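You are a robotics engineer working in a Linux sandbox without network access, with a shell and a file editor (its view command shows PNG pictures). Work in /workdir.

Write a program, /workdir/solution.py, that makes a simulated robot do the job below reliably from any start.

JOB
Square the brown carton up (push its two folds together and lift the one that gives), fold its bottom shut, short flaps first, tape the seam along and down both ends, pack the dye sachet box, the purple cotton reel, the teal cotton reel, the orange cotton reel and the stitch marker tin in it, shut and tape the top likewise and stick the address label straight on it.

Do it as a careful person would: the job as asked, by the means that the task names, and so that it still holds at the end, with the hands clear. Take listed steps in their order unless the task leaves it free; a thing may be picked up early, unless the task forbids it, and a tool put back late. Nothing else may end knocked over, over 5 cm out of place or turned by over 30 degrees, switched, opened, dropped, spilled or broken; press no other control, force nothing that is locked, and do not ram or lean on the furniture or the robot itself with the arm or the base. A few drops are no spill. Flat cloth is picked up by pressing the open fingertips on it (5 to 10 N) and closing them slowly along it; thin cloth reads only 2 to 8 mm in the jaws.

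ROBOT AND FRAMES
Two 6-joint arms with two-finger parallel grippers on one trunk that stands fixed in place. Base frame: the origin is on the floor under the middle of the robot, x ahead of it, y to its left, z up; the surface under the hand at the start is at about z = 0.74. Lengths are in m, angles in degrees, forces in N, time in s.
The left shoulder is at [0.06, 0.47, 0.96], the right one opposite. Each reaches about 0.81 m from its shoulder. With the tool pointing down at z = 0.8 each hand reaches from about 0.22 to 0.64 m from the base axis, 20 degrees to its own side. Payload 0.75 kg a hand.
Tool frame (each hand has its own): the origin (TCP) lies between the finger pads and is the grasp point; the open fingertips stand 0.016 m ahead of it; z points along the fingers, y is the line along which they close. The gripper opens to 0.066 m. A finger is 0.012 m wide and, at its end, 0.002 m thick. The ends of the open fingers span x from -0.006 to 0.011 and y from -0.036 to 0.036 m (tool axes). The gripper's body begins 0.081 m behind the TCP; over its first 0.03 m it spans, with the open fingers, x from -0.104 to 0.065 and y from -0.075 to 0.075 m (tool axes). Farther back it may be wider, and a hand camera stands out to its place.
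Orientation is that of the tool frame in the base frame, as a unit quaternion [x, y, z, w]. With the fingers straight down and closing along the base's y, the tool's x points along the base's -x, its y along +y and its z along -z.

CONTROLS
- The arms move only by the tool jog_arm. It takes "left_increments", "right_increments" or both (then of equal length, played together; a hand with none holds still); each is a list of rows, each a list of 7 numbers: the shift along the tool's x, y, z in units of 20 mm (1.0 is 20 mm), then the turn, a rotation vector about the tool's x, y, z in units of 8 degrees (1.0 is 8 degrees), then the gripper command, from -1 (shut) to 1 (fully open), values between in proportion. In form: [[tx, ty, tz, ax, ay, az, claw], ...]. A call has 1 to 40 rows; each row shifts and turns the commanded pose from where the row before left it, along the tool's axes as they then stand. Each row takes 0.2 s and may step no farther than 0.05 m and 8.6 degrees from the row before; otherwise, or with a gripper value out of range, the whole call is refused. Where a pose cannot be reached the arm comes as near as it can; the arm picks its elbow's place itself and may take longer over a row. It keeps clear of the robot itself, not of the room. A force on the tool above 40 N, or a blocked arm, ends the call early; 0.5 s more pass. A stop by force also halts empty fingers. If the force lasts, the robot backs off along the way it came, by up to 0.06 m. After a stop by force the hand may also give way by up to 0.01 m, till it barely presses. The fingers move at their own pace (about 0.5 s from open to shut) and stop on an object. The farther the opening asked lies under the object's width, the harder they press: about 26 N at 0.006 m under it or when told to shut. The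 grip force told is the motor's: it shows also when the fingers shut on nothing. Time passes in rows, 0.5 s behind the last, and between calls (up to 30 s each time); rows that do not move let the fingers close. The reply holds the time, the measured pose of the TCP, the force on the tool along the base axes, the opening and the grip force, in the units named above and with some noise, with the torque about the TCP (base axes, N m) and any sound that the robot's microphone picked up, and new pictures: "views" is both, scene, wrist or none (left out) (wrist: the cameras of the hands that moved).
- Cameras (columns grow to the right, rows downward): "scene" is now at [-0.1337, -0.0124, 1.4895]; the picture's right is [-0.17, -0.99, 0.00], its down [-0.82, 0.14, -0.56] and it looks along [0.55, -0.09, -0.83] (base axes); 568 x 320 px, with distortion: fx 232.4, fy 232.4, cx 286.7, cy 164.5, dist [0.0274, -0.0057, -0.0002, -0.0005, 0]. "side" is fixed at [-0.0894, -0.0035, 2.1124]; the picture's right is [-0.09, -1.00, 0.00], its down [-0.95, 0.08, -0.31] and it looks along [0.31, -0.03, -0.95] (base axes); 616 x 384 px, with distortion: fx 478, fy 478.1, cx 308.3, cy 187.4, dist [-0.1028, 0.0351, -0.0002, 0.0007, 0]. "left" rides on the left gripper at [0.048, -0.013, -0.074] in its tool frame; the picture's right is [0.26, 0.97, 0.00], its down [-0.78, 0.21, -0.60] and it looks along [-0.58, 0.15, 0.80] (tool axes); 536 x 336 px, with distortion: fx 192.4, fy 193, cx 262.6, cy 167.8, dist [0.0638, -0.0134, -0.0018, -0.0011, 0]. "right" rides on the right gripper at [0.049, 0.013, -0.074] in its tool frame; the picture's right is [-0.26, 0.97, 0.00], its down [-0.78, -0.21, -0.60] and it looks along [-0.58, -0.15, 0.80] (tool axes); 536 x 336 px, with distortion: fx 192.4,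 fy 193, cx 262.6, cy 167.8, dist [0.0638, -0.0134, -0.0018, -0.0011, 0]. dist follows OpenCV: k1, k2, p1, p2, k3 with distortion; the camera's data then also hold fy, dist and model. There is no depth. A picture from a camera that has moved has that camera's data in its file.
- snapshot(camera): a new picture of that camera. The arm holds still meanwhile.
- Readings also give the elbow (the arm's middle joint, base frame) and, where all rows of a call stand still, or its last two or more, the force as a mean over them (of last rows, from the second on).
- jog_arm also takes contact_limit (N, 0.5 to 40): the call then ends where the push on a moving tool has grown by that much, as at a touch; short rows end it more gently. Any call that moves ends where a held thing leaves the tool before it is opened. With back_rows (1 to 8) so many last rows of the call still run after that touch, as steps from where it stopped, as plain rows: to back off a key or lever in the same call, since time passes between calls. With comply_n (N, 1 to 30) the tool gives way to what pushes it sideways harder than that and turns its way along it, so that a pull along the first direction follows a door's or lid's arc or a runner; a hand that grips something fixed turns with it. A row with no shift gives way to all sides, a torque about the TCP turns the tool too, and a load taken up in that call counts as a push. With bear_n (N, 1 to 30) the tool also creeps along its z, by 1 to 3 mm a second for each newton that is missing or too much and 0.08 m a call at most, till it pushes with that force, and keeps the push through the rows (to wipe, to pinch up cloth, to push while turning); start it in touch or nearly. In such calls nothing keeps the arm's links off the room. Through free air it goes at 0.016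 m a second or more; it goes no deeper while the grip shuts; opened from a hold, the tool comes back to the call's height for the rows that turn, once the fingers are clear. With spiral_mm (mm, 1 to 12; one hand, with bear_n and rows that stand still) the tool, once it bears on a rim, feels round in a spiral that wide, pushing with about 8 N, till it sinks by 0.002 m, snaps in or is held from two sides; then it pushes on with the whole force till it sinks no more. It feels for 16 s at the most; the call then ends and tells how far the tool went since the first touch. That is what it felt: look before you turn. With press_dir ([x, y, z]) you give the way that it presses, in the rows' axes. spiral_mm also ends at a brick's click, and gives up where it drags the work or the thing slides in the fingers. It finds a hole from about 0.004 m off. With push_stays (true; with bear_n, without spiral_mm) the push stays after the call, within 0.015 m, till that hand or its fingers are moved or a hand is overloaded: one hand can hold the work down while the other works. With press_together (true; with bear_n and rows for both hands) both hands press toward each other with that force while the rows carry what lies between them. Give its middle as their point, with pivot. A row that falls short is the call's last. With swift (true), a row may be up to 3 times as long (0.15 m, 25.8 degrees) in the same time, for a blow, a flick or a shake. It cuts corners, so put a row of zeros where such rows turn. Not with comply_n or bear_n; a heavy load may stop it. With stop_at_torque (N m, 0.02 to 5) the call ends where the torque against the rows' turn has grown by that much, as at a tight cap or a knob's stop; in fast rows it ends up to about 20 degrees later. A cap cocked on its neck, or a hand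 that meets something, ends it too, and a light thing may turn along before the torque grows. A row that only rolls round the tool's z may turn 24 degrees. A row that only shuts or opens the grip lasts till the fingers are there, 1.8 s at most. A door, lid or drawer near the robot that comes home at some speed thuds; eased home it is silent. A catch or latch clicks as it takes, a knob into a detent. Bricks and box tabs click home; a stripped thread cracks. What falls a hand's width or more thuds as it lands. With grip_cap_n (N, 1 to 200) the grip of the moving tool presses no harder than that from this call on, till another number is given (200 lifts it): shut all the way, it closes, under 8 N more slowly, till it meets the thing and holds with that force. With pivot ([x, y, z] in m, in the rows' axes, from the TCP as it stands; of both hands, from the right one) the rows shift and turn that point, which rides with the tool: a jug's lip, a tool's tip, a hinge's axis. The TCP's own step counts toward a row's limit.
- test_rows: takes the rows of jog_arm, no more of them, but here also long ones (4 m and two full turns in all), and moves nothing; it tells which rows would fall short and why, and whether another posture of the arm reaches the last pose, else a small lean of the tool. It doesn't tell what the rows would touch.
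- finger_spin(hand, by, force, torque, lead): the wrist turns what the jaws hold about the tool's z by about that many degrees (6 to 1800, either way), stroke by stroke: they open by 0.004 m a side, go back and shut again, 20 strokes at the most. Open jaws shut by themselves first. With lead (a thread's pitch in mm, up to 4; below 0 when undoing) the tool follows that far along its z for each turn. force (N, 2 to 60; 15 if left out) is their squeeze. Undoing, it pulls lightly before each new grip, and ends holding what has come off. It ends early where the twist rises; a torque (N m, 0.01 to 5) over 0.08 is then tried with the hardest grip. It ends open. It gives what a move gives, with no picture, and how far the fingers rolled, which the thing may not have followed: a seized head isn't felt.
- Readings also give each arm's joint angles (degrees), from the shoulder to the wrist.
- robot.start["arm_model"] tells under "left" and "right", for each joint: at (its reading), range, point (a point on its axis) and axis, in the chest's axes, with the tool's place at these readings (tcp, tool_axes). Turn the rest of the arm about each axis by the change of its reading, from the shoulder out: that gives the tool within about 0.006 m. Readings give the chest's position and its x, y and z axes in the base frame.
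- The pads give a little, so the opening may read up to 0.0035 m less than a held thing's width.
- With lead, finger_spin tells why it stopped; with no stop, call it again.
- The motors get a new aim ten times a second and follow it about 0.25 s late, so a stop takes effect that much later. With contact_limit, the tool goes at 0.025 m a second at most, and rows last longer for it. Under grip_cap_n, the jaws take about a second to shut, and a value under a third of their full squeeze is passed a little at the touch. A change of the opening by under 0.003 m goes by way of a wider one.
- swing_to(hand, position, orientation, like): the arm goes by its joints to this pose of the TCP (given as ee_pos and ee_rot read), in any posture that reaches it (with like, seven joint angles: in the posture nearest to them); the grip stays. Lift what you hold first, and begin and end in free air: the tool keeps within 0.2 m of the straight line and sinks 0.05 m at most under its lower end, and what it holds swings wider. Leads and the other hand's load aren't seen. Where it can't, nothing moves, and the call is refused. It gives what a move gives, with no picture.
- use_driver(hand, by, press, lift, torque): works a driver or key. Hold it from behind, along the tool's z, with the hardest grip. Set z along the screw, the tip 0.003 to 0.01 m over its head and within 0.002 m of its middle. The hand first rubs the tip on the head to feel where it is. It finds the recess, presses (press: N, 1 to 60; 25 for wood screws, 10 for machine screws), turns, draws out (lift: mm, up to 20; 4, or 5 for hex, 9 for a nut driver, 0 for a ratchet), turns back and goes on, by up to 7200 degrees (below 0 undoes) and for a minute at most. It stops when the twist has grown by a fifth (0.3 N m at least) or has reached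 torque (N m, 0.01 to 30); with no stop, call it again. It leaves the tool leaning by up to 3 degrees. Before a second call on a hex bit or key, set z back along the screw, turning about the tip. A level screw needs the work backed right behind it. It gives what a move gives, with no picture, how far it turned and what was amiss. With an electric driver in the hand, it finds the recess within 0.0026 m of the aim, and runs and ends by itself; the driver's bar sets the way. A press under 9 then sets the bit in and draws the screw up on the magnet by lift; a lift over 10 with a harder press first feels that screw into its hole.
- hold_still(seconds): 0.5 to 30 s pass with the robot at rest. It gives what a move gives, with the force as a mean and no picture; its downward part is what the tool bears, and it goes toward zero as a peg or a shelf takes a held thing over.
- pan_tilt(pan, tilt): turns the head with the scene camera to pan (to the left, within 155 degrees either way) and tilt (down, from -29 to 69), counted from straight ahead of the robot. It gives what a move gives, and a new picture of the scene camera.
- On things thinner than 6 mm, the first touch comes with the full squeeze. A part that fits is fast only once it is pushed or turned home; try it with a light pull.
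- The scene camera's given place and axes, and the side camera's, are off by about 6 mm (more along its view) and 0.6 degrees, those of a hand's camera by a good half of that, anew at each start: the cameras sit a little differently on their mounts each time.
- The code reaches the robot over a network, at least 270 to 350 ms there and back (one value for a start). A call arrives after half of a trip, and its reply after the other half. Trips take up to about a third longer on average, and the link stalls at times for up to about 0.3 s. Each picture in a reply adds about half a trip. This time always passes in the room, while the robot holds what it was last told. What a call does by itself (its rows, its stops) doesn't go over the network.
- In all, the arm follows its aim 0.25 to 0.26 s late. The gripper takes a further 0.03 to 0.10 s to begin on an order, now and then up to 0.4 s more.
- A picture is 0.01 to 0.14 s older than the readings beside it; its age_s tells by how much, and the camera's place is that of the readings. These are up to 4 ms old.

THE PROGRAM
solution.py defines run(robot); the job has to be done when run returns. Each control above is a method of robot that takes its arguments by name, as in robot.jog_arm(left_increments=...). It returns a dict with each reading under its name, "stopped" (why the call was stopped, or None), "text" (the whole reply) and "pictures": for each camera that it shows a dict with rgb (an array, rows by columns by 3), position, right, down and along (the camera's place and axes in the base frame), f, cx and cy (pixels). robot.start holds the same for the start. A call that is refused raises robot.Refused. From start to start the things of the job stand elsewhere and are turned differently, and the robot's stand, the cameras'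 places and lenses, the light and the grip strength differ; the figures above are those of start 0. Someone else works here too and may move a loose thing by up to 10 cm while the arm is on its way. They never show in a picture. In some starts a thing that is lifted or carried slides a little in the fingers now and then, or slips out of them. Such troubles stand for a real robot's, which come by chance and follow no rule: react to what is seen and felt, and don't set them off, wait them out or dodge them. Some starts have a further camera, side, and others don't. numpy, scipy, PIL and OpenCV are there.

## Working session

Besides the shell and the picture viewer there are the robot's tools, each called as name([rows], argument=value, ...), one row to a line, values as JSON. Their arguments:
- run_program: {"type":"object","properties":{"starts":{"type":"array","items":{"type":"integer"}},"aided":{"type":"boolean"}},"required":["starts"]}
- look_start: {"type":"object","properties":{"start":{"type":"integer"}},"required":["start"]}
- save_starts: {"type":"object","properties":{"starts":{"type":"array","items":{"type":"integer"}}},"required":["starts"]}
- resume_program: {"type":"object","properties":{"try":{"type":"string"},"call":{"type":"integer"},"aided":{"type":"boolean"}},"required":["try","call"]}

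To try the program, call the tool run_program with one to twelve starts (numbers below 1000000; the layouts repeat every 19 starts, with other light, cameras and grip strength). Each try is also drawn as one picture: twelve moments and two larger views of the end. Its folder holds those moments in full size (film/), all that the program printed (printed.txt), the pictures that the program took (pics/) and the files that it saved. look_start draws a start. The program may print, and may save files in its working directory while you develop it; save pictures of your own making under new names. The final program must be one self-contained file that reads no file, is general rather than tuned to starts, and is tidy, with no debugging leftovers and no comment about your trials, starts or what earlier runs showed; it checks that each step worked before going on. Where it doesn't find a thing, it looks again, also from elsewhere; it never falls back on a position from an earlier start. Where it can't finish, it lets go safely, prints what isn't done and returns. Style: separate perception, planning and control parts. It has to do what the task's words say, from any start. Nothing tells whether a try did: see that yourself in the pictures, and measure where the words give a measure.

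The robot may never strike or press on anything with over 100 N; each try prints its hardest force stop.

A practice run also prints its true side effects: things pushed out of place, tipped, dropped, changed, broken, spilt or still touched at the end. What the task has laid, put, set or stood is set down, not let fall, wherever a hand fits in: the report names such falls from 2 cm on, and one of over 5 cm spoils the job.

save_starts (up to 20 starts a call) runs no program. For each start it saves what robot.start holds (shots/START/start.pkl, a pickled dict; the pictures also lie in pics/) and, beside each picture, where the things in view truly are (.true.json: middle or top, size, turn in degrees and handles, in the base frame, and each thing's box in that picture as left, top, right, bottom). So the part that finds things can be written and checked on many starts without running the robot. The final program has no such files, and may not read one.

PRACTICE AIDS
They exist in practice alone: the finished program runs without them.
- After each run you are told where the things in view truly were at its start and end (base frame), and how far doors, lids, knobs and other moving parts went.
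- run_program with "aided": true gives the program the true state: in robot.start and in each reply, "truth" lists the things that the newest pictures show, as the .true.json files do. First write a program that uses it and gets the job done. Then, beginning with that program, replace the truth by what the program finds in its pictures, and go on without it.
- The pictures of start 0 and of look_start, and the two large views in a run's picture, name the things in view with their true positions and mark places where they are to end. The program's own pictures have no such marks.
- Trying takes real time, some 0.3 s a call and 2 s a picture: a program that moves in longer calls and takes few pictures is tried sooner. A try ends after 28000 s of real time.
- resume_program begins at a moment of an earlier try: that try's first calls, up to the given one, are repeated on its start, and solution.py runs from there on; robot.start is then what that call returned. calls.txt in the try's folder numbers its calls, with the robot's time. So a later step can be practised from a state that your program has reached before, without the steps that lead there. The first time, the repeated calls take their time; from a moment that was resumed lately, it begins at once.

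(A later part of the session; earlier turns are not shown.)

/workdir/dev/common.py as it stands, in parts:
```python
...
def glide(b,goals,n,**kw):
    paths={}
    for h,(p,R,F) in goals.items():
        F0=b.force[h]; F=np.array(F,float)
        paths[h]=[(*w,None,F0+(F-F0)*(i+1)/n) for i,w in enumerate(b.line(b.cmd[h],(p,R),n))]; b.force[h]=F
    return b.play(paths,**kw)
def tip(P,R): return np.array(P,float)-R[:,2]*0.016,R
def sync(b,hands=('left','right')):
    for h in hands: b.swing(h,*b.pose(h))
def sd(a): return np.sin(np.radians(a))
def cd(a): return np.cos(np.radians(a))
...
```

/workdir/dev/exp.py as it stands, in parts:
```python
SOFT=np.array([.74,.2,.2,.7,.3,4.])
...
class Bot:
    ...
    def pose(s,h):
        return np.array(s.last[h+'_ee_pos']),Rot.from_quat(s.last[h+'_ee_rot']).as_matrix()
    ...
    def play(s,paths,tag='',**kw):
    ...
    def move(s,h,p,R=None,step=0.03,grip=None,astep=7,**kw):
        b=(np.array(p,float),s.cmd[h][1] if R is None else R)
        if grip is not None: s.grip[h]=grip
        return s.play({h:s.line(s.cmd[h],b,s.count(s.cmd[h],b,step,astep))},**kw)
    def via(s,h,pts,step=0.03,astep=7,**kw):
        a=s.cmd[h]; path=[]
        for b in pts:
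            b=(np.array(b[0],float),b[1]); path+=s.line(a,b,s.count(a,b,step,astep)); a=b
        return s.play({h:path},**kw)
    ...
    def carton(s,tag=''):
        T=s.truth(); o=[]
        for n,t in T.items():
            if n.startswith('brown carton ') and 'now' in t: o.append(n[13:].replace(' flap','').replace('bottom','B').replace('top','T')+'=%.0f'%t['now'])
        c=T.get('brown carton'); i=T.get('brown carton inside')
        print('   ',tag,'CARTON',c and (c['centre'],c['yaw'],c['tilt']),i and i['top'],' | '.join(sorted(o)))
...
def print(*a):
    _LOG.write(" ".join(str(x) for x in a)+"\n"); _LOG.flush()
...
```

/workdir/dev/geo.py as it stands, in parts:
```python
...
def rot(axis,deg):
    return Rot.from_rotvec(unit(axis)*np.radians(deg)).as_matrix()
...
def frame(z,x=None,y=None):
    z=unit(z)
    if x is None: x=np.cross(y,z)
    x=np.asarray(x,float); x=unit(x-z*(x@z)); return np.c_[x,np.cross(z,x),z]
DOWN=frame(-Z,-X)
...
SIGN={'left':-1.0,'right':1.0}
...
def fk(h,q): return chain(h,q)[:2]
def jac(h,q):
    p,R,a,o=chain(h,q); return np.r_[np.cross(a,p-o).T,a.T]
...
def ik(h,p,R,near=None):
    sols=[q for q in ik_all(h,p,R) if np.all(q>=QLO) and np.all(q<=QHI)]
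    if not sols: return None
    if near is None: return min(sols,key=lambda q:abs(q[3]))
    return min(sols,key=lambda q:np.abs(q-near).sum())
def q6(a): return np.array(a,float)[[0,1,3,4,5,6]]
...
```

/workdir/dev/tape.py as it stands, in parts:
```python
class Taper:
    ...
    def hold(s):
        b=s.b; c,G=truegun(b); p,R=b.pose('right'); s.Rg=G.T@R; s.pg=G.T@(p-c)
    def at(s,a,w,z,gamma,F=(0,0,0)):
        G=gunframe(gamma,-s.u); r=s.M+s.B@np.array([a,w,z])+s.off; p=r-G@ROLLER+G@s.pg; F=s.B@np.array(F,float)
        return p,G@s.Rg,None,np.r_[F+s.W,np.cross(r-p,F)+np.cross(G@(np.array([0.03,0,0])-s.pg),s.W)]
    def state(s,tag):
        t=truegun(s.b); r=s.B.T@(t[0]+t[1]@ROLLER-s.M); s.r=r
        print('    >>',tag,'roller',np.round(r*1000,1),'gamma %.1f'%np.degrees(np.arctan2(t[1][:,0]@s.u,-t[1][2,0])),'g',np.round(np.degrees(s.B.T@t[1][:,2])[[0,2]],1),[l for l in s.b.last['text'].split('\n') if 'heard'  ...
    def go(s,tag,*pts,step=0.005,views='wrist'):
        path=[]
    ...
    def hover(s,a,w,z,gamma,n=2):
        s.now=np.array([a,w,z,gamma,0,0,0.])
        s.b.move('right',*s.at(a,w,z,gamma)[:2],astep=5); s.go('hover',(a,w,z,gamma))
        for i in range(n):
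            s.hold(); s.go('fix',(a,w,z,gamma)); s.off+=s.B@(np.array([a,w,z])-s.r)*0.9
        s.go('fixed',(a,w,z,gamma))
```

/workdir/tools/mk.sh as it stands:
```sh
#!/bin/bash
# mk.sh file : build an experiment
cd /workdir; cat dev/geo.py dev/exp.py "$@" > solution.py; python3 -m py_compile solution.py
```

View /workdir/view/a.png

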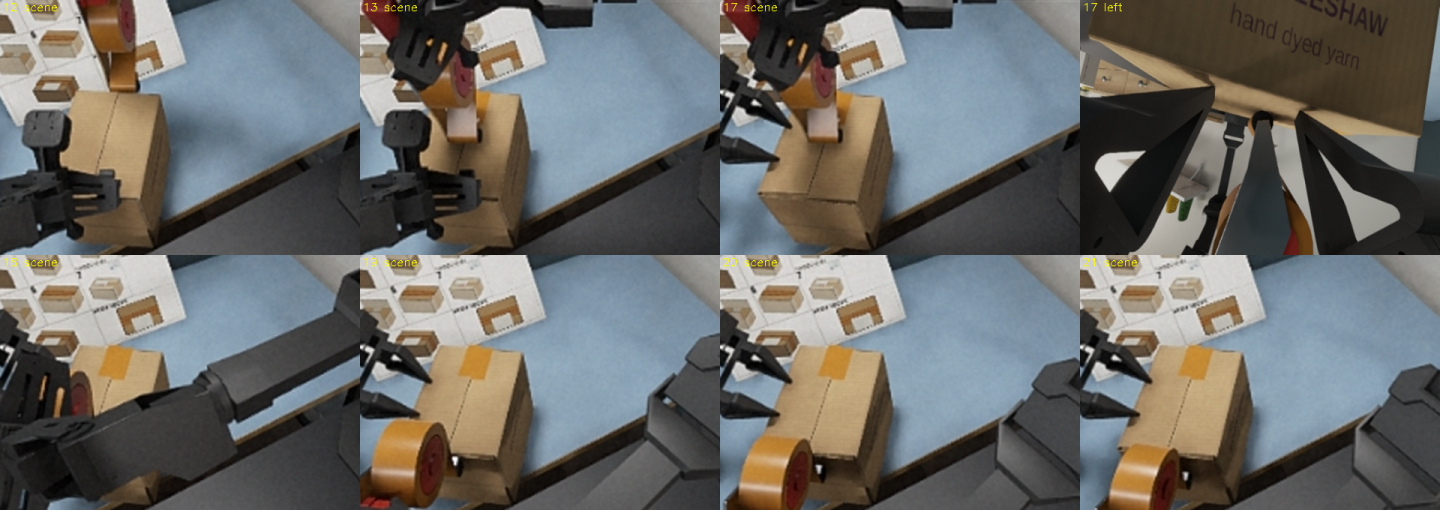

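```bash
cd /workdir && cat > tools/tau.py <<'E'
# tau.py run hand first last : joint torques from the force readings
import sys,glob,pickle,numpy as np
exec(open('/workdir/dev/geo.py').read())
a=sys.argv[1:]
run=sorted(glob.glob('/workdir/runs/*'))[-1] if a[0]=='-' else glob.glob('/workdir/runs/'+a[0]+'*')[0]
L=pickle.load(open(run+'/log.pkl','rb')); h=a[1]; q0=None
for i,e in enumerate(L):
    if i<int(a[2]) or i>int(a[3]) or e['name']=='snap': continue
    r=e['r']; q=q6(r[h+'_joint angles']); W=np.r_[r[h+'_wrist_force'],r[h+'_wrist_torque']]
    print(i,'tau',np.round(jac(h,q).T@W,2),'dq',None if q0 is None else np.round(q-q0,1),'T',W[3:],[l for l in r['text'].split('\n') if 'heard' in l]); q0=q
E
python3 tools/tau.py 038 right 1 30; echo; python3 tools/tau.py 037 right 8 14;  echo; python3 tools/tau.py 036 right 8 16; grep -E ">>" runs/035*/log.txt
```

```text
1 tau [ 0.2   0.28  0.29  0.3  -0.13  0.12] dq None T [ 0.38 -0.1   0.  ] []
3 tau [ 1.22  3.48  5.39 -0.68  2.77  0.02] dq [-10.5  26.  -25.6  17.1   3.1  -9.7] T [ 0.09 -0.2  -0.16] []
4 tau [ 1.85  3.2   5.16 -0.97  3.09 -0.06] dq [-2.1 14.6 -1.4 12.3 -4.4 -5.5] T [-0.14  0.14  0.18] []
5 tau [ 1.64  2.56  4.35 -0.85  2.68 -0.11] dq [ 0.   0.1  0.   0.1 -0.2 -0.1] T [-0.14  0.08  0.19] []
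6 tau [-0.97  2.51 -0.76  0.05 -1.66  0.09] dq [-0.2  0.   0.5 -0.4 -1.   1.9] T [0.12 0.17 0.09] []
7 tau [ 1.2   2.94  4.95 -0.7   2.85  0.04] dq [ 0.8  0.6 -3.7 -2.7 -0.3  4.7] T [ 0.21 -0.06 -0.02] []
8 tau [-1.88  2.83 -2.08 -0.18 -2.84 -0.07] dq [-0.4 -1.2  3.7  0.8 -0.8 -1.6] T [-0.16  0.12  0.16] []
9 tau [-3.55  3.87 -1.15 -1.14 -3.04 -0.47] dq [ 2.8 -2.6  4.1 -0.3 -2.5  1.9] T [-0.1  -0.64  0.01] []
10 tau [-1.59  5.67  2.91 -1.61 -0.54 -0.45] dq [ 0.2 -0.2 -3.9 -1.9  3.2  3.1] T [-0.05 -0.72 -0.07] []
11 tau [-1.29  4.24  3.45 -1.59  0.61 -0.42] dq [ 0.  -0.1 -3.9 -0.9  3.   1.9] T [-0.03 -0.68 -0.08] []
12 tau [-2.72  2.13 -2.42 -0.66 -2.67 -0.17] dq [  9.2  -8.2   7.2 -16.5  -7.9   6.6] T [-0.15  0.    0.16] []
13 tau [-0.56  1.02  0.64  0.24 -0.06  0.21] dq [ 29.4  -8.2  10.5 -40.   -5.2  37.7] T [0.44 0.11 0.13] ['heard: rip, rip']
14 tau [-0.28  0.75  0.34  0.27 -0.2   0.22] dq [ 0.   0.1  0.1 -0.2  0.   0.1] T [0.43 0.09 0.09] []
15 tau [-0.32  1.03  0.86  0.24  0.09  0.16] dq [ 0.   0.   0.  -0.1  0.   0. ] T [0.36 0.04 0.09] []
16 tau [0.16 0.91 0.7  0.39 0.12 0.18] dq [0. 0. 0. 0. 0. 0.] T [0.18 0.2  0.03] []
17 tau [-0.16  0.94  0.84  0.25  0.18  0.15] dq [0. 0. 0. 0. 0. 0.] T [0.23 0.09 0.04] []
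18 tau [-1.62  1.99  4.15  1.57  2.3   0.27] dq [ 28.6  13.7 -10.7 -32.6  19.6  24. ] T [0.33 0.34 0.19] ['heard: snap']
19 tau [-2.86  0.82  2.61  1.87  2.22  0.48] dq [  9.6  20.   -9.2 -19.8  13.7  -0.9] T [0.36 0.68 0.14] []
20 tau [-1.44  0.21  1.36  1.44  1.22  0.49] dq [ 1.1  5.  -0.2 -3.7  1.6  1.9] T [0.37 0.7  0.16] []
21 tau [ 0.55 -0.54 -0.78  0.38 -0.35  0.5 ] dq [ 0.   1.1  2.1 -0.5 -0.9  2.6] T [ 0.31  0.54 -0.26] []

8 tau [ 1.57  3.13  5.29 -0.86  3.09  0.01] dq None T [ 0.22 -0.2  -0.14] []
9 tau [-3.23  2.52 -2.86 -0.53 -3.67 -0.31] dq [ 2.2 -1.9  4.9 -0.2 -3.   0.5] T [-0.19 -0.2   0.19] []
10 tau [ 0.4   3.68  5.08 -1.42  2.7  -0.31] dq [ 0.3 -0.3 -8.9 -2.6  6.7  5.6] T [ 0.03 -0.52 -0.06] []
11 tau [-2.06  1.79 -2.65 -0.56 -2.56 -0.13] dq [ 16.2 -12.9  14.8 -27.7 -15.4   9.6] T [-0.14  0.    0.1 ] []
12 tau [-0.23 -0.32 -3.18 -0.14 -2.05 -0.01] dq [ 12.   -4.2   5.3 -14.8  -3.4  15.3] T [-0.09  0.1   0.02] ['heard: rip, rip']
13 tau [-0.54  0.14 -1.99 -0.28 -1.55 -0.01] dq [ 8.8 -0.7  1.1 -9.1  1.5 12. ] T [ 0.21 -0.1   0.09] ['heard: rip, rip']

8 tau [ 0.89  3.14  5.51 -0.57  2.85  0.07] dq None T [ 0.26 -0.15 -0.1 ] []
9 tau [-2.06  2.55 -2.69 -0.39 -2.98 -0.23] dq [ 2.4 -1.1  3.  -2.  -2.   1.8] T [-0.14 -0.14  0.13] []
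10 tau [-2.55  2.94 -1.8  -1.01 -2.49 -0.49] dq [ 0.6  0.   0.1  0.  -0.2  0.5] T [-0.46 -0.29  0.21] []
11 tau [-3.49  4.02  1.18 -1.77 -1.14 -0.6 ] dq [ 0.1 -0.1  0.3  0.8  0.1  0.2] T [-0.28 -0.7   0.1 ] []
12 tau [ 0.36  3.03  4.8  -1.68  2.37 -0.47] dq [-6.1  5.9 -8.6  9.4  9.3 -2.1] T [-0.31 -0.63 -0.06] ['heard: rip']
13 tau [ 0.84  2.31  3.93 -1.69  2.32 -0.56] dq [-5.4  7.4 -7.8  7.9  8.1  0.3] T [-0.3  -0.73 -0.05] []
14 tau [ 2.4   2.66  4.21 -1.74  3.1  -0.49] dq [-4.2  8.7 -9.1  6.5  7.5  2.5] T [-0.39 -0.66 -0.11] []
15 tau [ 1.73  3.32  4.53 -1.47  3.52 -0.33] dq [-0.1  0.8 -6.8 -1.1  3.9  5.5] T [ 0.05 -0.47 -0.08] []
    >> hover roller [94.2 -1.2 35.8] gamma 15.2 g [0. 1.] []
    >> fix roller [94.1 -5.6 35. ] gamma 14.7 g [1.4 2. ] []
    >> fix roller [93.7  2.  41.9] gamma 14.4 g [0.5 1. ] []
    >> fixed roller [95.2  2.  42.9] gamma 14.5 g [-0.7  1. ] []
    >> touch roller [94.7  2.1 15. ] gamma 14.3 g [-1.5  1. ] ['heard: rip']
    >> roll2 roller [81.7  1.3 14.8] gamma 15.5 g [-1.1  1. ] ['heard: rip']
    >> press5 roller [78.9  0.7 14.9] gamma 14.7 g [-0.7  1. ] []
    >> roll5 roller [53.2  0.8 14.7] gamma 15.7 g [-1.2  1. ] ['heard: rip']
    >> roll9 roller [24.   0.4 14.7] gamma 15.7 g [-1.2  1. ] ['heard: rip']
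    >> lift roller [14.9  0.6 20.9] gamma 14.6 g [1.3 1. ] []
    >> lift roller [14.9  2.9 31.9] gamma 14.4 g [-1.7 -0. ] []
    >> lift roller [15.2  4.2 44.9] gamma 14.4 g [-1.7  0. ] []
    >> lift roller [14.3  0.8 64.9] gamma 14.4 g [0.5 1. ] []
    >> lift roller [13.8  4.6 94.9] gamma 14.4 g [-1.7  0. ] []
    >> away roller [  31.3 -118.    94. ] gamma 14.2 g [0.5 1. ] ['heard: snap']
```

```bash
cd /workdir && python3 - <<'E'
s=open('dev/tape.py').read()
s=s.replace("[l for l in s.b.last['text'].split('\\n') if 'heard' in l])","'T',np.round(s.B.T@s.b.last['right_wrist_torque'],2),[l for l in s.b.last['text'].split('\\n') if 'heard' in l])")
open('dev/tape.py','w').write(s)
E
cat > dev/e21.py <<'E'
def go(b):
    T=Taper(b); r=0.014; u,v,M=T.u,T.v,T.M
    b.move('right',*T.at(0.16,-0.05,0.05,0)[:2],astep=5)
    T.hover(0.15,0.0,-0.04,-12,n=1)
    T.go('touch',(0.130,0,-0.04,-12,(-10,0,0)),views='none')
    for z in (-0.03,-0.02,-0.01,0): T.go('up',(0.130,0,z,-12,(-10,0,0)))
    T.go('corner',(0.128,0,0.008,-10,(-7,0,-1.5)),(0.121,0,0.014,-5,(-4,0,-5)))
    T.go('corner',(0.11,0,0.016,0,(-1.5,0,-10)))
    for a in (0.09,0.07,0.05,0.03,0.01): T.go('top',(a,0,0.016,min(15,(0.11-a)*200),(-1.5,0,-12)))
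    sync(b,('left',))
    R=frame(-Z*cd(50)-v*sd(50),v*cd(50)-Z*sd(50))
    b.move('left',b.cmd['left'][0]+Z*0.05-u*0.02,step=0.01)
    b.via('left',[tip(M+v*0.09-u*0.03+Z*0.05,R),tip(M+v*0.06-u*0.01+Z*0.03,R)])
    glide(b,{'left':(*tip(M+v*0.06-u*0.01+Z*0.008,R),-Z*15)},6,views='both'); b.carton('hold')
    for a in (-0.02,-0.05,-0.08,-0.10): T.go('top',(a,0,0.016,15-a*200,(-1.5,0,-12)))
    T.go('corner',(-0.118,0,0.012,45,(0,0,-8)),(-0.125,0,0.0,55,(5,0,-4)),(-0.125,0,-0.01,60,(8,0,-1.5)),views='both'); b.carton()
    T.go('down',(-0.125,0,-0.03,65,(9,0,-1.5)),views='both'); b.carton()
    T.go('down',(-0.125,0,-0.05,65,(9,0,-1.5)),views='both'); b.carton()
E
sed -i 's/def go(s,tag,\*pts,step=0.005,views=.wrist.)/def go(s,tag,*pts,step=0.005,views="wrist")/' dev/tape.py; sed -i "s/T.go('touch',(0.130,0,-0.04,-12,(-10,0,0)),views='none')/T.go('touch',(0.130,0,-0.04,-12,(-10,0,0)))/" dev/e21.py
tools/mk.sh dev/common.py dev/tape.py dev/e21.py
```

```text
(no output)
```

resume_program(try="034_start15", call=64, aided=true)

```text
start 15: the program ran to its end; ended at 210 s after 30 calls; force stops 0; side effects: yarn carton back bottom is still touched; yarn gun is still touched; yarn gun does not stay where it was left; picture: runs/039_start15/film.png
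truly, at the start (base frame, m): brown carton middle [0.442, -0.045, 0.742], turned -90.0 degrees; dye sachet box middle [0.449, 0.183, 0.755], turned 10.0 degrees; brown carton inside top [0.397, -0.045, 0.818], turned -90.0 degrees; purple cotton reel middle [0.362, 0.306, 0.761], turned -159.0 degrees; teal cotton reel middle [0.337, 0.23, 0.761], turned -80.0 degrees; orange cotton reel middle [0.479, 0.308, 0.761], turned -128.0 degrees; stitch marker tin middle [0.38, 0.399, 0.753], turned 77.0 degrees; address label middle [0.562, 0.23, 0.815], turned -90.0 degrees; brown carton left bottom flap middle [0.357, -0.01, 0.748], turned to 0.0 degrees (shut 90.0, open 0.0); brown carton front bottom flap middle [0.353, -0.045, 0.742], turned to 0.0 degrees (shut 90.0, open 0.0); brown carton left wall middle [0.442, -0.01, 0.748], turned to 2.0 degrees (shut 90.0, open 0.0); brown carton back bottom flap middle [0.353, -0.195, 0.751], turned to 0.0 degrees (shut 90.0, open 0.0); brown carton left top flap middle [0.527, -0.01, 0.748], turned to 0.0 degrees (shut 90.0, open 0.0); brown carton back wall middle [0.442, -0.195, 0.751], turned to 178.0 degrees (shut 90.0, open 0.0); brown carton front top flap middle [0.531, -0.045, 0.742], turned to 0.0 degrees (shut 90.0, open 0.0); brown carton back top flap middle [0.531, -0.195, 0.751], turned to 0.0 degrees (shut 90.0, open 0.0)
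truly, at the end (base frame, m): brown carton middle [0.346, -0.114, 0.866], turned -53.0 degrees; dye sachet box middle [0.448, 0.206, 0.755], turned 10.0 degrees; brown carton inside top [0.407, -0.067, 0.911], turned -53.0 degrees; purple cotton reel middle [0.362, 0.306, 0.761], turned -159.0 degrees; teal cotton reel middle [0.337, 0.23, 0.761], turned -80.0 degrees; orange cotton reel middle [0.479, 0.308, 0.761], turned -128.0 degrees; stitch marker tin middle [0.38, 0.399, 0.753], turned 77.0 degrees; address label middle [0.562, 0.23, 0.815], turned -90.0 degrees; brown carton left bottom flap middle [0.363, -0.011, 0.904], turned to 104.3 degrees (shut 90.0, open 0.0); brown carton back bottom flap middle [0.442, -0.049, 0.917], turned to 90.7 degrees (shut 90.0, open 0.0); brown carton left wall middle [0.342, 0.019, 0.866], turned to 87.3 degrees (shut 90.0, open 0.0); red tape gun middle [0.195, 0.054, 0.979], turned -41.0 degrees; brown carton front bottom flap middle [0.371, -0.095, 0.94], turned to 53.5 degrees (shut 90.0, open 0.0); brown carton back wall middle [0.472, -0.026, 0.866], turned to 92.7 degrees (shut 90.0, open 0.0); brown carton right bottom flap middle [0.456, -0.129, 0.904], turned to 104.4 degrees (shut 90.0, open 0.0); brown carton left top flap middle [0.342, 0.019, 0.781], turned to 0.0 degrees (shut 90.0, open 0.0)
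truly, parts that move: brown carton left bottom flap turns from 90 (shut) to 0 (open) degrees: 0 at the start, 0 to 104.3 on the way, 104.3 at the end; brown carton front bottom flap turns from 90 (shut) to 0 (open) degrees: 0 at the start, 0 to 90.7 on the way, 53.5 at the end; brown carton left wall turns from 90 (shut) to 0 (open) degrees: 2 at the start, 2 to 87.4 on the way, 87.3 at the end; brown carton back bottom flap turns from 90 (shut) to 0 (open) degrees: 0 at the start, 0 to 90.7 on the way, 90.7 at the end; brown carton left top flap turns from 90 (shut) to 0 (open) degrees: 0 at the start, 0 to 0 on the way, 0 at the end; brown carton back wall turns from 90 (shut) to 0 (open) degrees: 178 at the start, 92.6 to 178 on the way, 92.7 at the end; brown carton front top flap turns from 90 (shut) to 0 (open) degrees: 0 at the start, 0 to 0 on the way, 0 at the end; brown carton back top flap turns from 90 (shut) to 0 (open) degrees: 0 at the start, 0 to 0 on the way, 0 at the end
```

```bash
cd /workdir && python3 tools/last.py - 6 100 scene,left,side | grep -E ">>|CART|STOP"; tail -1 runs/039*/calls.txt
```

```text
    >> fix roller [146.1  -5.7 -53.6] gamma -13.4 g [-1.4  2. ] T [-0.02 -0.04  0.03] []
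    >> fixed roller [150.5  -0.5 -36.9] gamma -13.2 g [-0.2  1.1] T [ 0.33  0.03 -0.11] []
    >> touch roller [133.3  -3.5 -50.7] gamma -10.1 g [3.  2.8] T [-0.09 -1.13  0.21] ['heard: rip']
    >> up roller [134.2  -5.3 -43.1] gamma -8.6 g [3.9 4. ] T [ 0.41 -1.1   0.  ] []
    >> up roller [134.7 -10.3 -28.8] gamma -8.5 g [8.  4.1] T [ 0.36 -1.01  0.08] ['heard: rip']
    >> up roller [133.3 -14.7 -13. ] gamma -8.7 g [10.2  4.9] T [ 0.38 -0.98  0.05] []
    >> up roller [134.5 -13.8  -3.8] gamma -8.1 g [9.8 4.8] T [ 0.38 -0.98  0.15] []
    >> corner roller [133.4 -18.7  -1. ] gamma -2.9 g [10.  6.] T [-0.04 -0.25  0.25] []
    >> corner roller [132.3 -20.2  -5. ] gamma 2.6 g [5.7 7. ] T [-0.05 -0.11  0.18] []
    >> top roller [131.4 -24.7  -6.5] gamma 9.2 g [7.1 8. ] T [-0.03 -0.55  0.28] []
    >> top roller [131.1 -26.5  -4.5] gamma 16.6 g [6.6 8.9] T [-0.15 -0.83  0.32] []
    >> top roller [129.7 -25.9   3.3] gamma 25.2 g [ 5.5 10. ] T [-0.2  -1.    0.26] []
    >> top roller [ 34.6 -40.3  17.2] gamma 15.8 g [ 2.7 13.8] T [ 0.07 -0.06  0.14] ['heard: snap']
    >> top roller [ 17.3 -40.2  17.3] gamma 16.0 g [ 4.6 13.9] T [ 0.06 -0.07  0.15] []
    hold CARTON ([0.346, -0.114, 0.866], -53.0, 90) [0.407, -0.067, 0.911] back B=91 | back wall=93 | front B=60 | left B=104 | left T=0 | left wall=87 | right B=104
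    >> top roller [-35.7 -62.9  15.6] gamma 16.3 g [-0.9 19.6] T [0.24 0.36 0.1 ] []
    >> top roller [-71.2 -48.9  12.5] gamma 20.7 g [-3.4 14.8] T [0.22 0.46 0.16] []
    >> top roller [-103.3  -39.7    6.7] gamma 25.7 g [-4.  11.9] T [0.22 0.44 0.19] []
    >> top roller [-125.8  -38.2    4.5] gamma 29.2 g [-3.9 10.9] T [0.15 0.44 0.19] []
    >> corner roller [-100.6  -12.3   -4.5] gamma 57.8 g [-5.5  5. ] T [0.06 0.59 0.16] []
     CARTON ([0.346, -0.114, 0.866], -53.0, 90) [0.407, -0.067, 0.911] back B=91 | back wall=93 | front B=54 | left B=104 | left T=0 | left wall=87 | right B=104
    >> down roller [-99.7 -12.5 -25.9] gamma 62.3 g [-6.1  5. ] T [-0.06  0.55  0.17] []
     CARTON ([0.346, -0.114, 0.866], -53.0, 90) [0.407, -0.067, 0.911] back B=91 | back wall=93 | front B=54 | left B=104 | left T=0 | left wall=87 | right B=104
    >> down roller [-99.7 -12.5 -45.9] gamma 62.3 g [-6.1  5. ] T [-0.04  0.35 -0.29] []
     CARTON ([0.346, -0.114, 0.866], -53.0, 90) [0.407, -0.067, 0.911] back B=91 | back wall=93 | front B=54 | left B=104 | left T=0 | left wall=87 | right B=104
94 209.5 s jog_arm
```

View /workdir/view/a.png

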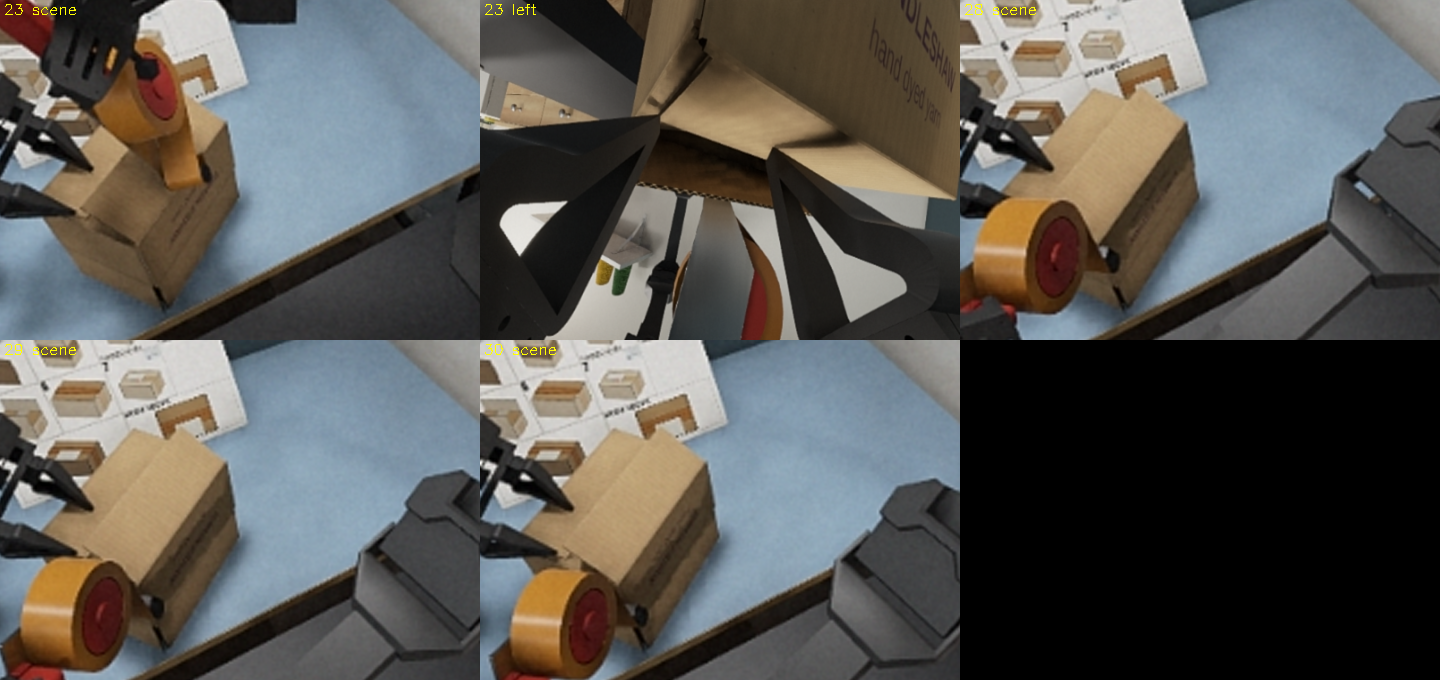

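```bash
cd /workdir
cat > dev/e22.py <<'E'
def go(b):
    global LAG,SOFT
    LAG=LAG*0; SOFT=SOFT*0
    rng=np.random.default_rng(int(abs(b.pose('left')[0][0])*1e4)); D=[]
    sync(b)
    def pick(h):
        s=-SIGN[h]
        while True:
            p=np.array([rng.uniform(0.22,0.42),s*rng.uniform(0.12,0.5),rng.uniform(0.92,1.15)])
            R=rot(Z,rng.uniform(-70,70))@rot(rot(Z,rng.uniform(0,360))@X,rng.uniform(0,60))@DOWN
            q=ik(h,p,R,b.q(h))
            if q is not None and abs(q[3])<80 and q[4]>20 and abs(q[5])<130 and s*(p-R[:,2]*0.2)[1]>0.14 and q[2]>25 and (p-R[:,2]*0.2)[0]<0.44: return q
    Q={h:b.q(h) for h in SIGN}
    for i in range(70):
        G={h:pick(h) if i%5==0 else Q[h]+rng.normal(0,1,6)*[0.3,1,3,1][i%5-1] for h in SIGN}
        n=max(1,int(max(np.abs(G[h]-Q[h]).max() for h in SIGN)/3.0))
        b.play({h:[fk(h,Q[h]+(G[h]-Q[h])*t) for t in np.arange(1,n+1)/n] for h in SIGN})
        Q=G
        for h in SIGN: D.append((h,G[h],b.q(h),b.pose(h),b.cmd[h],b.last[h+'_wrist_force'],b.last[h+'_wrist_torque'],b.last['stopped']))
        if b.last['stopped']: sync(b); Q={h:b.q(h) for h in SIGN}
    pickle.dump(D,open('D.pkl','wb'))
E
tools/mk.sh dev/common.py dev/e22.py
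```

```text
(no output)
```

run_program(starts=[15,3])

```text
start 15: the program crashed; ended at 28 s after 12 calls; force stops 0; side effects: none; picture: runs/040_start15/film.png
truly, at the start (base frame, m): brown carton middle [0.442, -0.045, 0.742], turned -90.0 degrees; dye sachet box middle [0.449, 0.183, 0.755], turned 10.0 degrees; brown carton inside top [0.397, -0.045, 0.818], turned -90.0 degrees; purple cotton reel middle [0.362, 0.306, 0.761], turned -159.0 degrees; teal cotton reel middle [0.337, 0.23, 0.761], turned -80.0 degrees; orange cotton reel middle [0.479, 0.308, 0.761], turned -128.0 degrees; stitch marker tin middle [0.38, 0.399, 0.753], turned 77.0 degrees; address label middle [0.562, 0.23, 0.815], turned -90.0 degrees; brown carton left bottom flap middle [0.357, -0.01, 0.748], turned to 0.0 degrees (shut 90.0, open 0.0); brown carton front bottom flap middle [0.353, -0.045, 0.742], turned to 0.0 degrees (shut 90.0, open 0.0); brown carton left wall middle [0.442, -0.01, 0.748], turned to 2.0 degrees (shut 90.0, open 0.0); brown carton back bottom flap middle [0.353, -0.195, 0.751], turned to 0.0 degrees (shut 90.0, open 0.0); brown carton left top flap middle [0.527, -0.01, 0.748], turned to 0.0 degrees (shut 90.0, open 0.0); brown carton back wall middle [0.442, -0.195, 0.751], turned to 178.0 degrees (shut 90.0, open 0.0); brown carton front top flap middle [0.531, -0.045, 0.742], turned to 0.0 degrees (shut 90.0, open 0.0); brown carton back top flap middle [0.531, -0.195, 0.751], turned to 0.0 degrees (shut 90.0, open 0.0)
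truly, at the end (base frame, m): brown carton middle [0.442, -0.045, 0.742], turned -90.0 degrees; dye sachet box middle [0.449, 0.183, 0.755], turned 10.0 degrees; brown carton inside top [0.397, -0.045, 0.818], turned -90.0 degrees; purple cotton reel middle [0.362, 0.306, 0.761], turned -159.0 degrees; teal cotton reel middle [0.337, 0.23, 0.761], turned -80.0 degrees; orange cotton reel middle [0.479, 0.308, 0.761], turned -128.0 degrees; stitch marker tin middle [0.38, 0.399, 0.753], turned 77.0 degrees; address label middle [0.562, 0.23, 0.815], turned -90.0 degrees; brown carton back wall middle [0.442, -0.195, 0.751], turned to 178.0 degrees (shut 90.0, open 0.0); brown carton back bottom flap middle [0.353, -0.195, 0.751], turned to 0.0 degrees (shut 90.0, open 0.0); brown carton front bottom flap middle [0.353, -0.045, 0.742], turned to 0.0 degrees (shut 90.0, open 0.0); brown carton back top flap middle [0.531, -0.195, 0.751], turned to 0.0 degrees (shut 90.0, open 0.0); brown carton left bottom flap middle [0.357, -0.01, 0.748], turned to 0.0 degrees (shut 90.0, open 0.0); brown carton left wall middle [0.442, -0.01, 0.748], turned to 2.0 degrees (shut 90.0, open 0.0); brown carton front top flap middle [0.531, -0.045, 0.742], turned to 0.0 degrees (shut 90.0, open 0.0); brown carton left top flap middle [0.527, -0.01, 0.748], turned to 0.0 degrees (shut 90.0, open 0.0)
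truly, parts that move: brown carton left bottom flap turns from 90 (shut) to 0 (open) degrees: 0 at the start, 0 to 0 on the way, 0 at the end; brown carton front bottom flap turns from 90 (shut) to 0 (open) degrees: 0 at the start, 0 to 0 on the way, 0 at the end; brown carton left wall turns from 90 (shut) to 0 (open) degrees: 2 at the start, 2 to 2 on the way, 2 at the end; brown carton back bottom flap turns from 90 (shut) to 0 (open) degrees: 0 at the start, 0 to 0 on the way, 0 at the end; brown carton left top flap turns from 90 (shut) to 0 (open) degrees: 0 at the start, 0 to 0 on the way, 0 at the end; brown carton back wall turns from 90 (shut) to 0 (open) degrees: 178 at the start, 178 to 178 on the way, 178 at the end; brown carton front top flap turns from 90 (shut) to 0 (open) degrees: 0 at the start, 0 to 0 on the way, 0 at the end; brown carton back top flap turns from 90 (shut) to 0 (open) degrees: 0 at the start, 0 to 0 on the way, 0 at the end
Traceback (most recent call last):
  File "solution.py", line 167, in run
    try: go(b)
         ~~^^^
  File "solution.py", line 253, in go
    b.play({h:[fk(h,Q[h]+(G[h]-Q[h])*t) for t in np.arange(1,n+1)/n] for h in SIGN})
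    ~~~~~~^^^^^^^^^^^^^^^^^^^^^^^^^^^^^^^^^^^^^^^^^^^^^^^^^^^^^^^^^^^^^^^^^^^^^^^^^^
  File "solution.py", line 110, in play
    s.last=s.r.jog_arm(**a,**k); s.rec('jog',dict(a,**k))
           ~~~~~~~~~~~^^^^^^^^^
Refused: row 1 steps farther than a row can; nothing moved

start 3: the program crashed; ended at 19 s after 11 calls; force stops 0; side effects: none; picture: runs/040_start3/film.png
truly, at the start (base frame, m): brown carton middle [0.342, -0.245, 0.742], turned -90.0 degrees; dye sachet box middle [0.337, 0.106, 0.755], turned 144.0 degrees; brown carton inside top [0.297, -0.245, 0.818], turned -90.0 degrees; purple cotton reel middle [0.311, 0.19, 0.761], turned -174.0 degrees; teal cotton reel middle [0.237, 0.03, 0.761], turned -80.0 degrees; orange cotton reel middle [0.364, -0.047, 0.761], turned -165.0 degrees; stitch marker tin middle [0.432, -0.097, 0.753], turned 177.0 degrees; address label middle [0.462, 0.03, 0.815], turned -90.0 degrees; label feeder middle [0.488, 0.03, 0.777], turned -90.0 degrees; brown carton back wall middle [0.342, -0.395, 0.751], turned to 178.0 degrees (shut 90.0, open 0.0); brown carton back top flap middle [0.431, -0.395, 0.751], turned to 0.0 degrees (shut 90.0, open 0.0); brown carton front top flap middle [0.431, -0.245, 0.742], turned to 0.0 degrees (shut 90.0, open 0.0); brown carton left wall middle [0.342, -0.21, 0.748], turned to 2.0 degrees (shut 90.0, open 0.0); brown carton left top flap middle [0.427, -0.21, 0.748], turned to 0.0 degrees (shut 90.0, open 0.0); brown carton back bottom flap middle [0.253, -0.395, 0.751], turned to 0.0 degrees (shut 90.0, open 0.0); brown carton front bottom flap middle [0.253, -0.245, 0.742], turned to 0.0 degrees (shut 90.0, open 0.0)
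truly, at the end (base frame, m): brown carton middle [0.342, -0.245, 0.742], turned -90.0 degrees; dye sachet box middle [0.337, 0.106, 0.755], turned 144.0 degrees; brown carton inside top [0.297, -0.245, 0.818], turned -90.0 degrees; purple cotton reel middle [0.311, 0.19, 0.761], turned -174.0 degrees; teal cotton reel middle [0.237, 0.03, 0.761], turned -80.0 degrees; orange cotton reel middle [0.364, -0.047, 0.761], turned -165.0 degrees; stitch marker tin middle [0.432, -0.097, 0.753], turned 177.0 degrees; address label middle [0.462, 0.03, 0.815], turned -90.0 degrees; brown carton back wall middle [0.342, -0.395, 0.751], turned to 178.0 degrees (shut 90.0, open 0.0); brown carton back top flap middle [0.431, -0.395, 0.751], turned to 0.0 degrees (shut 90.0, open 0.0); brown carton back bottom flap middle [0.253, -0.395, 0.751], turned to 0.0 degrees (shut 90.0, open 0.0); brown carton left wall middle [0.342, -0.21, 0.748], turned to 2.0 degrees (shut 90.0, open 0.0); brown carton front top flap middle [0.431, -0.245, 0.742], turned to 0.0 degrees (shut 90.0, open 0.0); brown carton left top flap middle [0.427, -0.21, 0.748], turned to 0.0 degrees (shut 90.0, open 0.0); brown carton front bottom flap middle [0.253, -0.245, 0.742], turned to 0.0 degrees (shut 90.0, open 0.0); brown carton left bottom flap middle [0.257, -0.21, 0.748], turned to 0.0 degrees (shut 90.0, open 0.0)
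truly, parts that move: brown carton back wall turns from 90 (shut) to 0 (open) degrees: 178 at the start, 178 to 178 on the way, 178 at the end; brown carton back top flap turns from 90 (shut) to 0 (open) degrees: 0 at the start, 0 to 0 on the way, 0 at the end; brown carton front top flap turns from 90 (shut) to 0 (open) degrees: 0 at the start, 0 to 0 on the way, 0 at the end; brown carton left wall turns from 90 (shut) to 0 (open) degrees: 2 at the start, 2 to 2 on the way, 2 at the end; brown carton left top flap turns from 90 (shut) to 0 (open) degrees: 0 at the start, 0 to 0 on the way, 0 at the end; brown carton back bottom flap turns from 90 (shut) to 0 (open) degrees: 0 at the start, 0 to 0 on the way, 0 at the end; brown carton front bottom flap turns from 90 (shut) to 0 (open) degrees: 0 at the start, 0 to 0 on the way, 0 at the end; brown carton left bottom flap turns from 90 (shut) to 0 (open) degrees: 0 at the start, 0 to 0 on the way, 0 at the end
Traceback (most recent call last):
  File "solution.py", line 167, in run
    try: go(b)
         ~~^^^
  File "solution.py", line 253, in go
    b.play({h:[fk(h,Q[h]+(G[h]-Q[h])*t) for t in np.arange(1,n+1)/n] for h in SIGN})
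    ~~~~~~^^^^^^^^^^^^^^^^^^^^^^^^^^^^^^^^^^^^^^^^^^^^^^^^^^^^^^^^^^^^^^^^^^^^^^^^^^
  File "solution.py", line 110, in play
    s.last=s.r.jog_arm(**a,**k); s.rec('jog',dict(a,**k))
           ~~~~~~~~~~~^^^^^^^^^
Refused: row 1 steps farther than a row can; nothing moved
```

run_program(starts=[15,3], aided=true)

```text
start 15: the program ran to its end; ended at 257 s after 85 calls; force stops 0; side effects: none; picture: runs/041_start15/film.png
truly, at the start (base frame, m): brown carton middle [0.442, -0.045, 0.742], turned -90.0 degrees; dye sachet box middle [0.449, 0.183, 0.755], turned 10.0 degrees; brown carton inside top [0.397, -0.045, 0.818], turned -90.0 degrees; purple cotton reel middle [0.362, 0.306, 0.761], turned -159.0 degrees; teal cotton reel middle [0.337, 0.23, 0.761], turned -80.0 degrees; orange cotton reel middle [0.479, 0.308, 0.761], turned -128.0 degrees; stitch marker tin middle [0.38, 0.399, 0.753], turned 77.0 degrees; address label middle [0.562, 0.23, 0.815], turned -90.0 degrees; brown carton left bottom flap middle [0.357, -0.01, 0.748], turned to 0.0 degrees (shut 90.0, open 0.0); brown carton front bottom flap middle [0.353, -0.045, 0.742], turned to 0.0 degrees (shut 90.0, open 0.0); brown carton left wall middle [0.442, -0.01, 0.748], turned to 2.0 degrees (shut 90.0, open 0.0); brown carton back bottom flap middle [0.353, -0.195, 0.751], turned to 0.0 degrees (shut 90.0, open 0.0); brown carton left top flap middle [0.527, -0.01, 0.748], turned to 0.0 degrees (shut 90.0, open 0.0); brown carton back wall middle [0.442, -0.195, 0.751], turned to 178.0 degrees (shut 90.0, open 0.0); brown carton front top flap middle [0.531, -0.045, 0.742], turned to 0.0 degrees (shut 90.0, open 0.0); brown carton back top flap middle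 [0.531, -0.195, 0.751], turned to 0.0 degrees (shut 90.0, open 0.0)
truly, at the end (base frame, m): brown carton middle [0.442, -0.045, 0.742], turned -90.0 degrees; dye sachet box middle [0.449, 0.183, 0.755], turned 10.0 degrees; brown carton inside top [0.397, -0.045, 0.818], turned -90.0 degrees; purple cotton reel middle [0.362, 0.306, 0.761], turned -159.0 degrees; teal cotton reel middle [0.337, 0.23, 0.761], turned -80.0 degrees; orange cotton reel middle [0.479, 0.308, 0.761], turned -128.0 degrees; stitch marker tin middle [0.38, 0.399, 0.753], turned 77.0 degrees; address label middle [0.562, 0.23, 0.815], turned -90.0 degrees; red tape gun middle [0.471, -0.456, 0.769], turned 10.0 degrees; brown carton right bottom flap middle [0.357, -0.23, 0.744], turned to -0.0 degrees (shut 90.0, open 0.0); brown carton back bottom flap middle [0.353, -0.195, 0.751], turned to 0.0 degrees (shut 90.0, open 0.0); brown carton back wall middle [0.442, -0.195, 0.751], turned to 178.0 degrees (shut 90.0, open 0.0); brown carton right top flap middle [0.527, -0.23, 0.744], turned to -0.0 degrees (shut 90.0, open 0.0); brown carton back top flap middle [0.531, -0.195, 0.751], turned to 0.0 degrees (shut 90.0, open 0.0); brown carton front bottom flap middle [0.353, -0.045, 0.742], turned to 0.0 degrees (shut 90.0, open 0.0); brown carton left bottom flap middle [0.357, -0.01, 0.748], turned to 0.0 degrees (shut 90.0, open 0.0)
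truly, parts that move: brown carton left bottom flap turns from 90 (shut) to 0 (open) degrees: 0 at the start, 0 to 0 on the way, 0 at the end; brown carton front bottom flap turns from 90 (shut) to 0 (open) degrees: 0 at the start, 0 to 0 on the way, 0 at the end; brown carton left wall turns from 90 (shut) to 0 (open) degrees: 2 at the start, 2 to 2 on the way, 2 at the end; brown carton back bottom flap turns from 90 (shut) to 0 (open) degrees: 0 at the start, 0 to 0 on the way, 0 at the end; brown carton left top flap turns from 90 (shut) to 0 (open) degrees: 0 at the start, 0 to 0 on the way, 0 at the end; brown carton back wall turns from 90 (shut) to 0 (open) degrees: 178 at the start, 178 to 178 on the way, 178 at the end; brown carton front top flap turns from 90 (shut) to 0 (open) degrees: 0 at the start, 0 to 0 on the way, 0 at the end; brown carton back top flap turns from 90 (shut) to 0 (open) degrees: 0 at the start, 0 to 0 on the way, 0 at the end

start 3: the program ran to its end; ended at 247 s after 84 calls; force stops 0; side effects: none; picture: runs/041_start3/film.png
truly, at the start (base frame, m): brown carton middle [0.342, -0.245, 0.742], turned -90.0 degrees; dye sachet box middle [0.337, 0.106, 0.755], turned 144.0 degrees; brown carton inside top [0.297, -0.245, 0.818], turned -90.0 degrees; purple cotton reel middle [0.311, 0.19, 0.761], turned -174.0 degrees; teal cotton reel middle [0.237, 0.03, 0.761], turned -80.0 degrees; orange cotton reel middle [0.364, -0.047, 0.761], turned -165.0 degrees; stitch marker tin middle [0.432, -0.097, 0.753], turned 177.0 degrees; address label middle [0.462, 0.03, 0.815], turned -90.0 degrees; label feeder middle [0.488, 0.03, 0.777], turned -90.0 degrees; brown carton back wall middle [0.342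, -0.395, 0.751], turned to 178.0 degrees (shut 90.0, open 0.0); brown carton back top flap middle [0.431, -0.395, 0.751], turned to 0.0 degrees (shut 90.0, open 0.0); brown carton front top flap middle [0.431, -0.245, 0.742], turned to 0.0 degrees (shut 90.0, open 0.0); brown carton left wall middle [0.342, -0.21, 0.748], turned to 2.0 degrees (shut 90.0, open 0.0); brown carton left top flap middle [0.427, -0.21, 0.748], turned to 0.0 degrees (shut 90.0, open 0.0); brown carton back bottom flap middle [0.253, -0.395, 0.751], turned to 0.0 degrees (shut 90.0, open 0.0); brown carton front bottom flap middle [0.253, -0.245, 0.742], turned to 0.0 degrees (shut 90.0, open 0.0)
truly, at the end (base frame, m): brown carton middle [0.342, -0.245, 0.742], turned -90.0 degrees; dye sachet box middle [0.337, 0.106, 0.755], turned 144.0 degrees; brown carton inside top [0.297, -0.245, 0.818], turned -90.0 degrees; purple cotton reel middle [0.311, 0.19, 0.761], turned -174.0 degrees; teal cotton reel middle [0.237, 0.03, 0.761], turned -80.0 degrees; orange cotton reel middle [0.364, -0.047, 0.761], turned -165.0 degrees; stitch marker tin middle [0.432, -0.097, 0.753], turned 177.0 degrees; address label middle [0.462, 0.03, 0.815], turned -90.0 degrees; brown carton back bottom flap middle [0.253, -0.395, 0.751], turned to 0.0 degrees (shut 90.0, open 0.0); brown carton back wall middle [0.342, -0.395, 0.751], turned to 178.0 degrees (shut 90.0, open 0.0); brown carton front bottom flap middle [0.253, -0.245, 0.742], turned to 0.0 degrees (shut 90.0, open 0.0); brown carton left bottom flap middle [0.257, -0.21, 0.748], turned to 0.0 degrees (shut 90.0, open 0.0); brown carton back top flap middle [0.431, -0.395, 0.751], turned to 0.0 degrees (shut 90.0, open 0.0); brown carton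 left wall middle [0.342, -0.21, 0.748], turned to 2.0 degrees (shut 90.0, open 0.0); brown carton front top flap middle [0.431, -0.245, 0.742], turned to 0.0 degrees (shut 90.0, open 0.0); brown carton left top flap middle [0.427, -0.21, 0.748], turned to 0.0 degrees (shut 90.0, open 0.0)
truly, parts that move: brown carton back wall turns from 90 (shut) to 0 (open) degrees: 178 at the start, 178 to 178 on the way, 178 at the end; brown carton back top flap turns from 90 (shut) to 0 (open) degrees: 0 at the start, 0 to 0 on the way, 0 at the end; brown carton front top flap turns from 90 (shut) to 0 (open) degrees: 0 at the start, 0 to 0 on the way, 0 at the end; brown carton left wall turns from 90 (shut) to 0 (open) degrees: 2 at the start, 2 to 2 on the way, 2 at the end; brown carton left top flap turns from 90 (shut) to 0 (open) degrees: 0 at the start, 0 to 0 on the way, 0 at the end; brown carton back bottom flap turns from 90 (shut) to 0 (open) degrees: 0 at the start, 0 to 0 on the way, 0 at the end; brown carton front bottom flap turns from 90 (shut) to 0 (open) degrees: 0 at the start, 0 to 0 on the way, 0 at the end; brown carton left bottom flap turns from 90 (shut) to 0 (open) degrees: 0 at the start, 0 to 0 on the way, 0 at the end
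```

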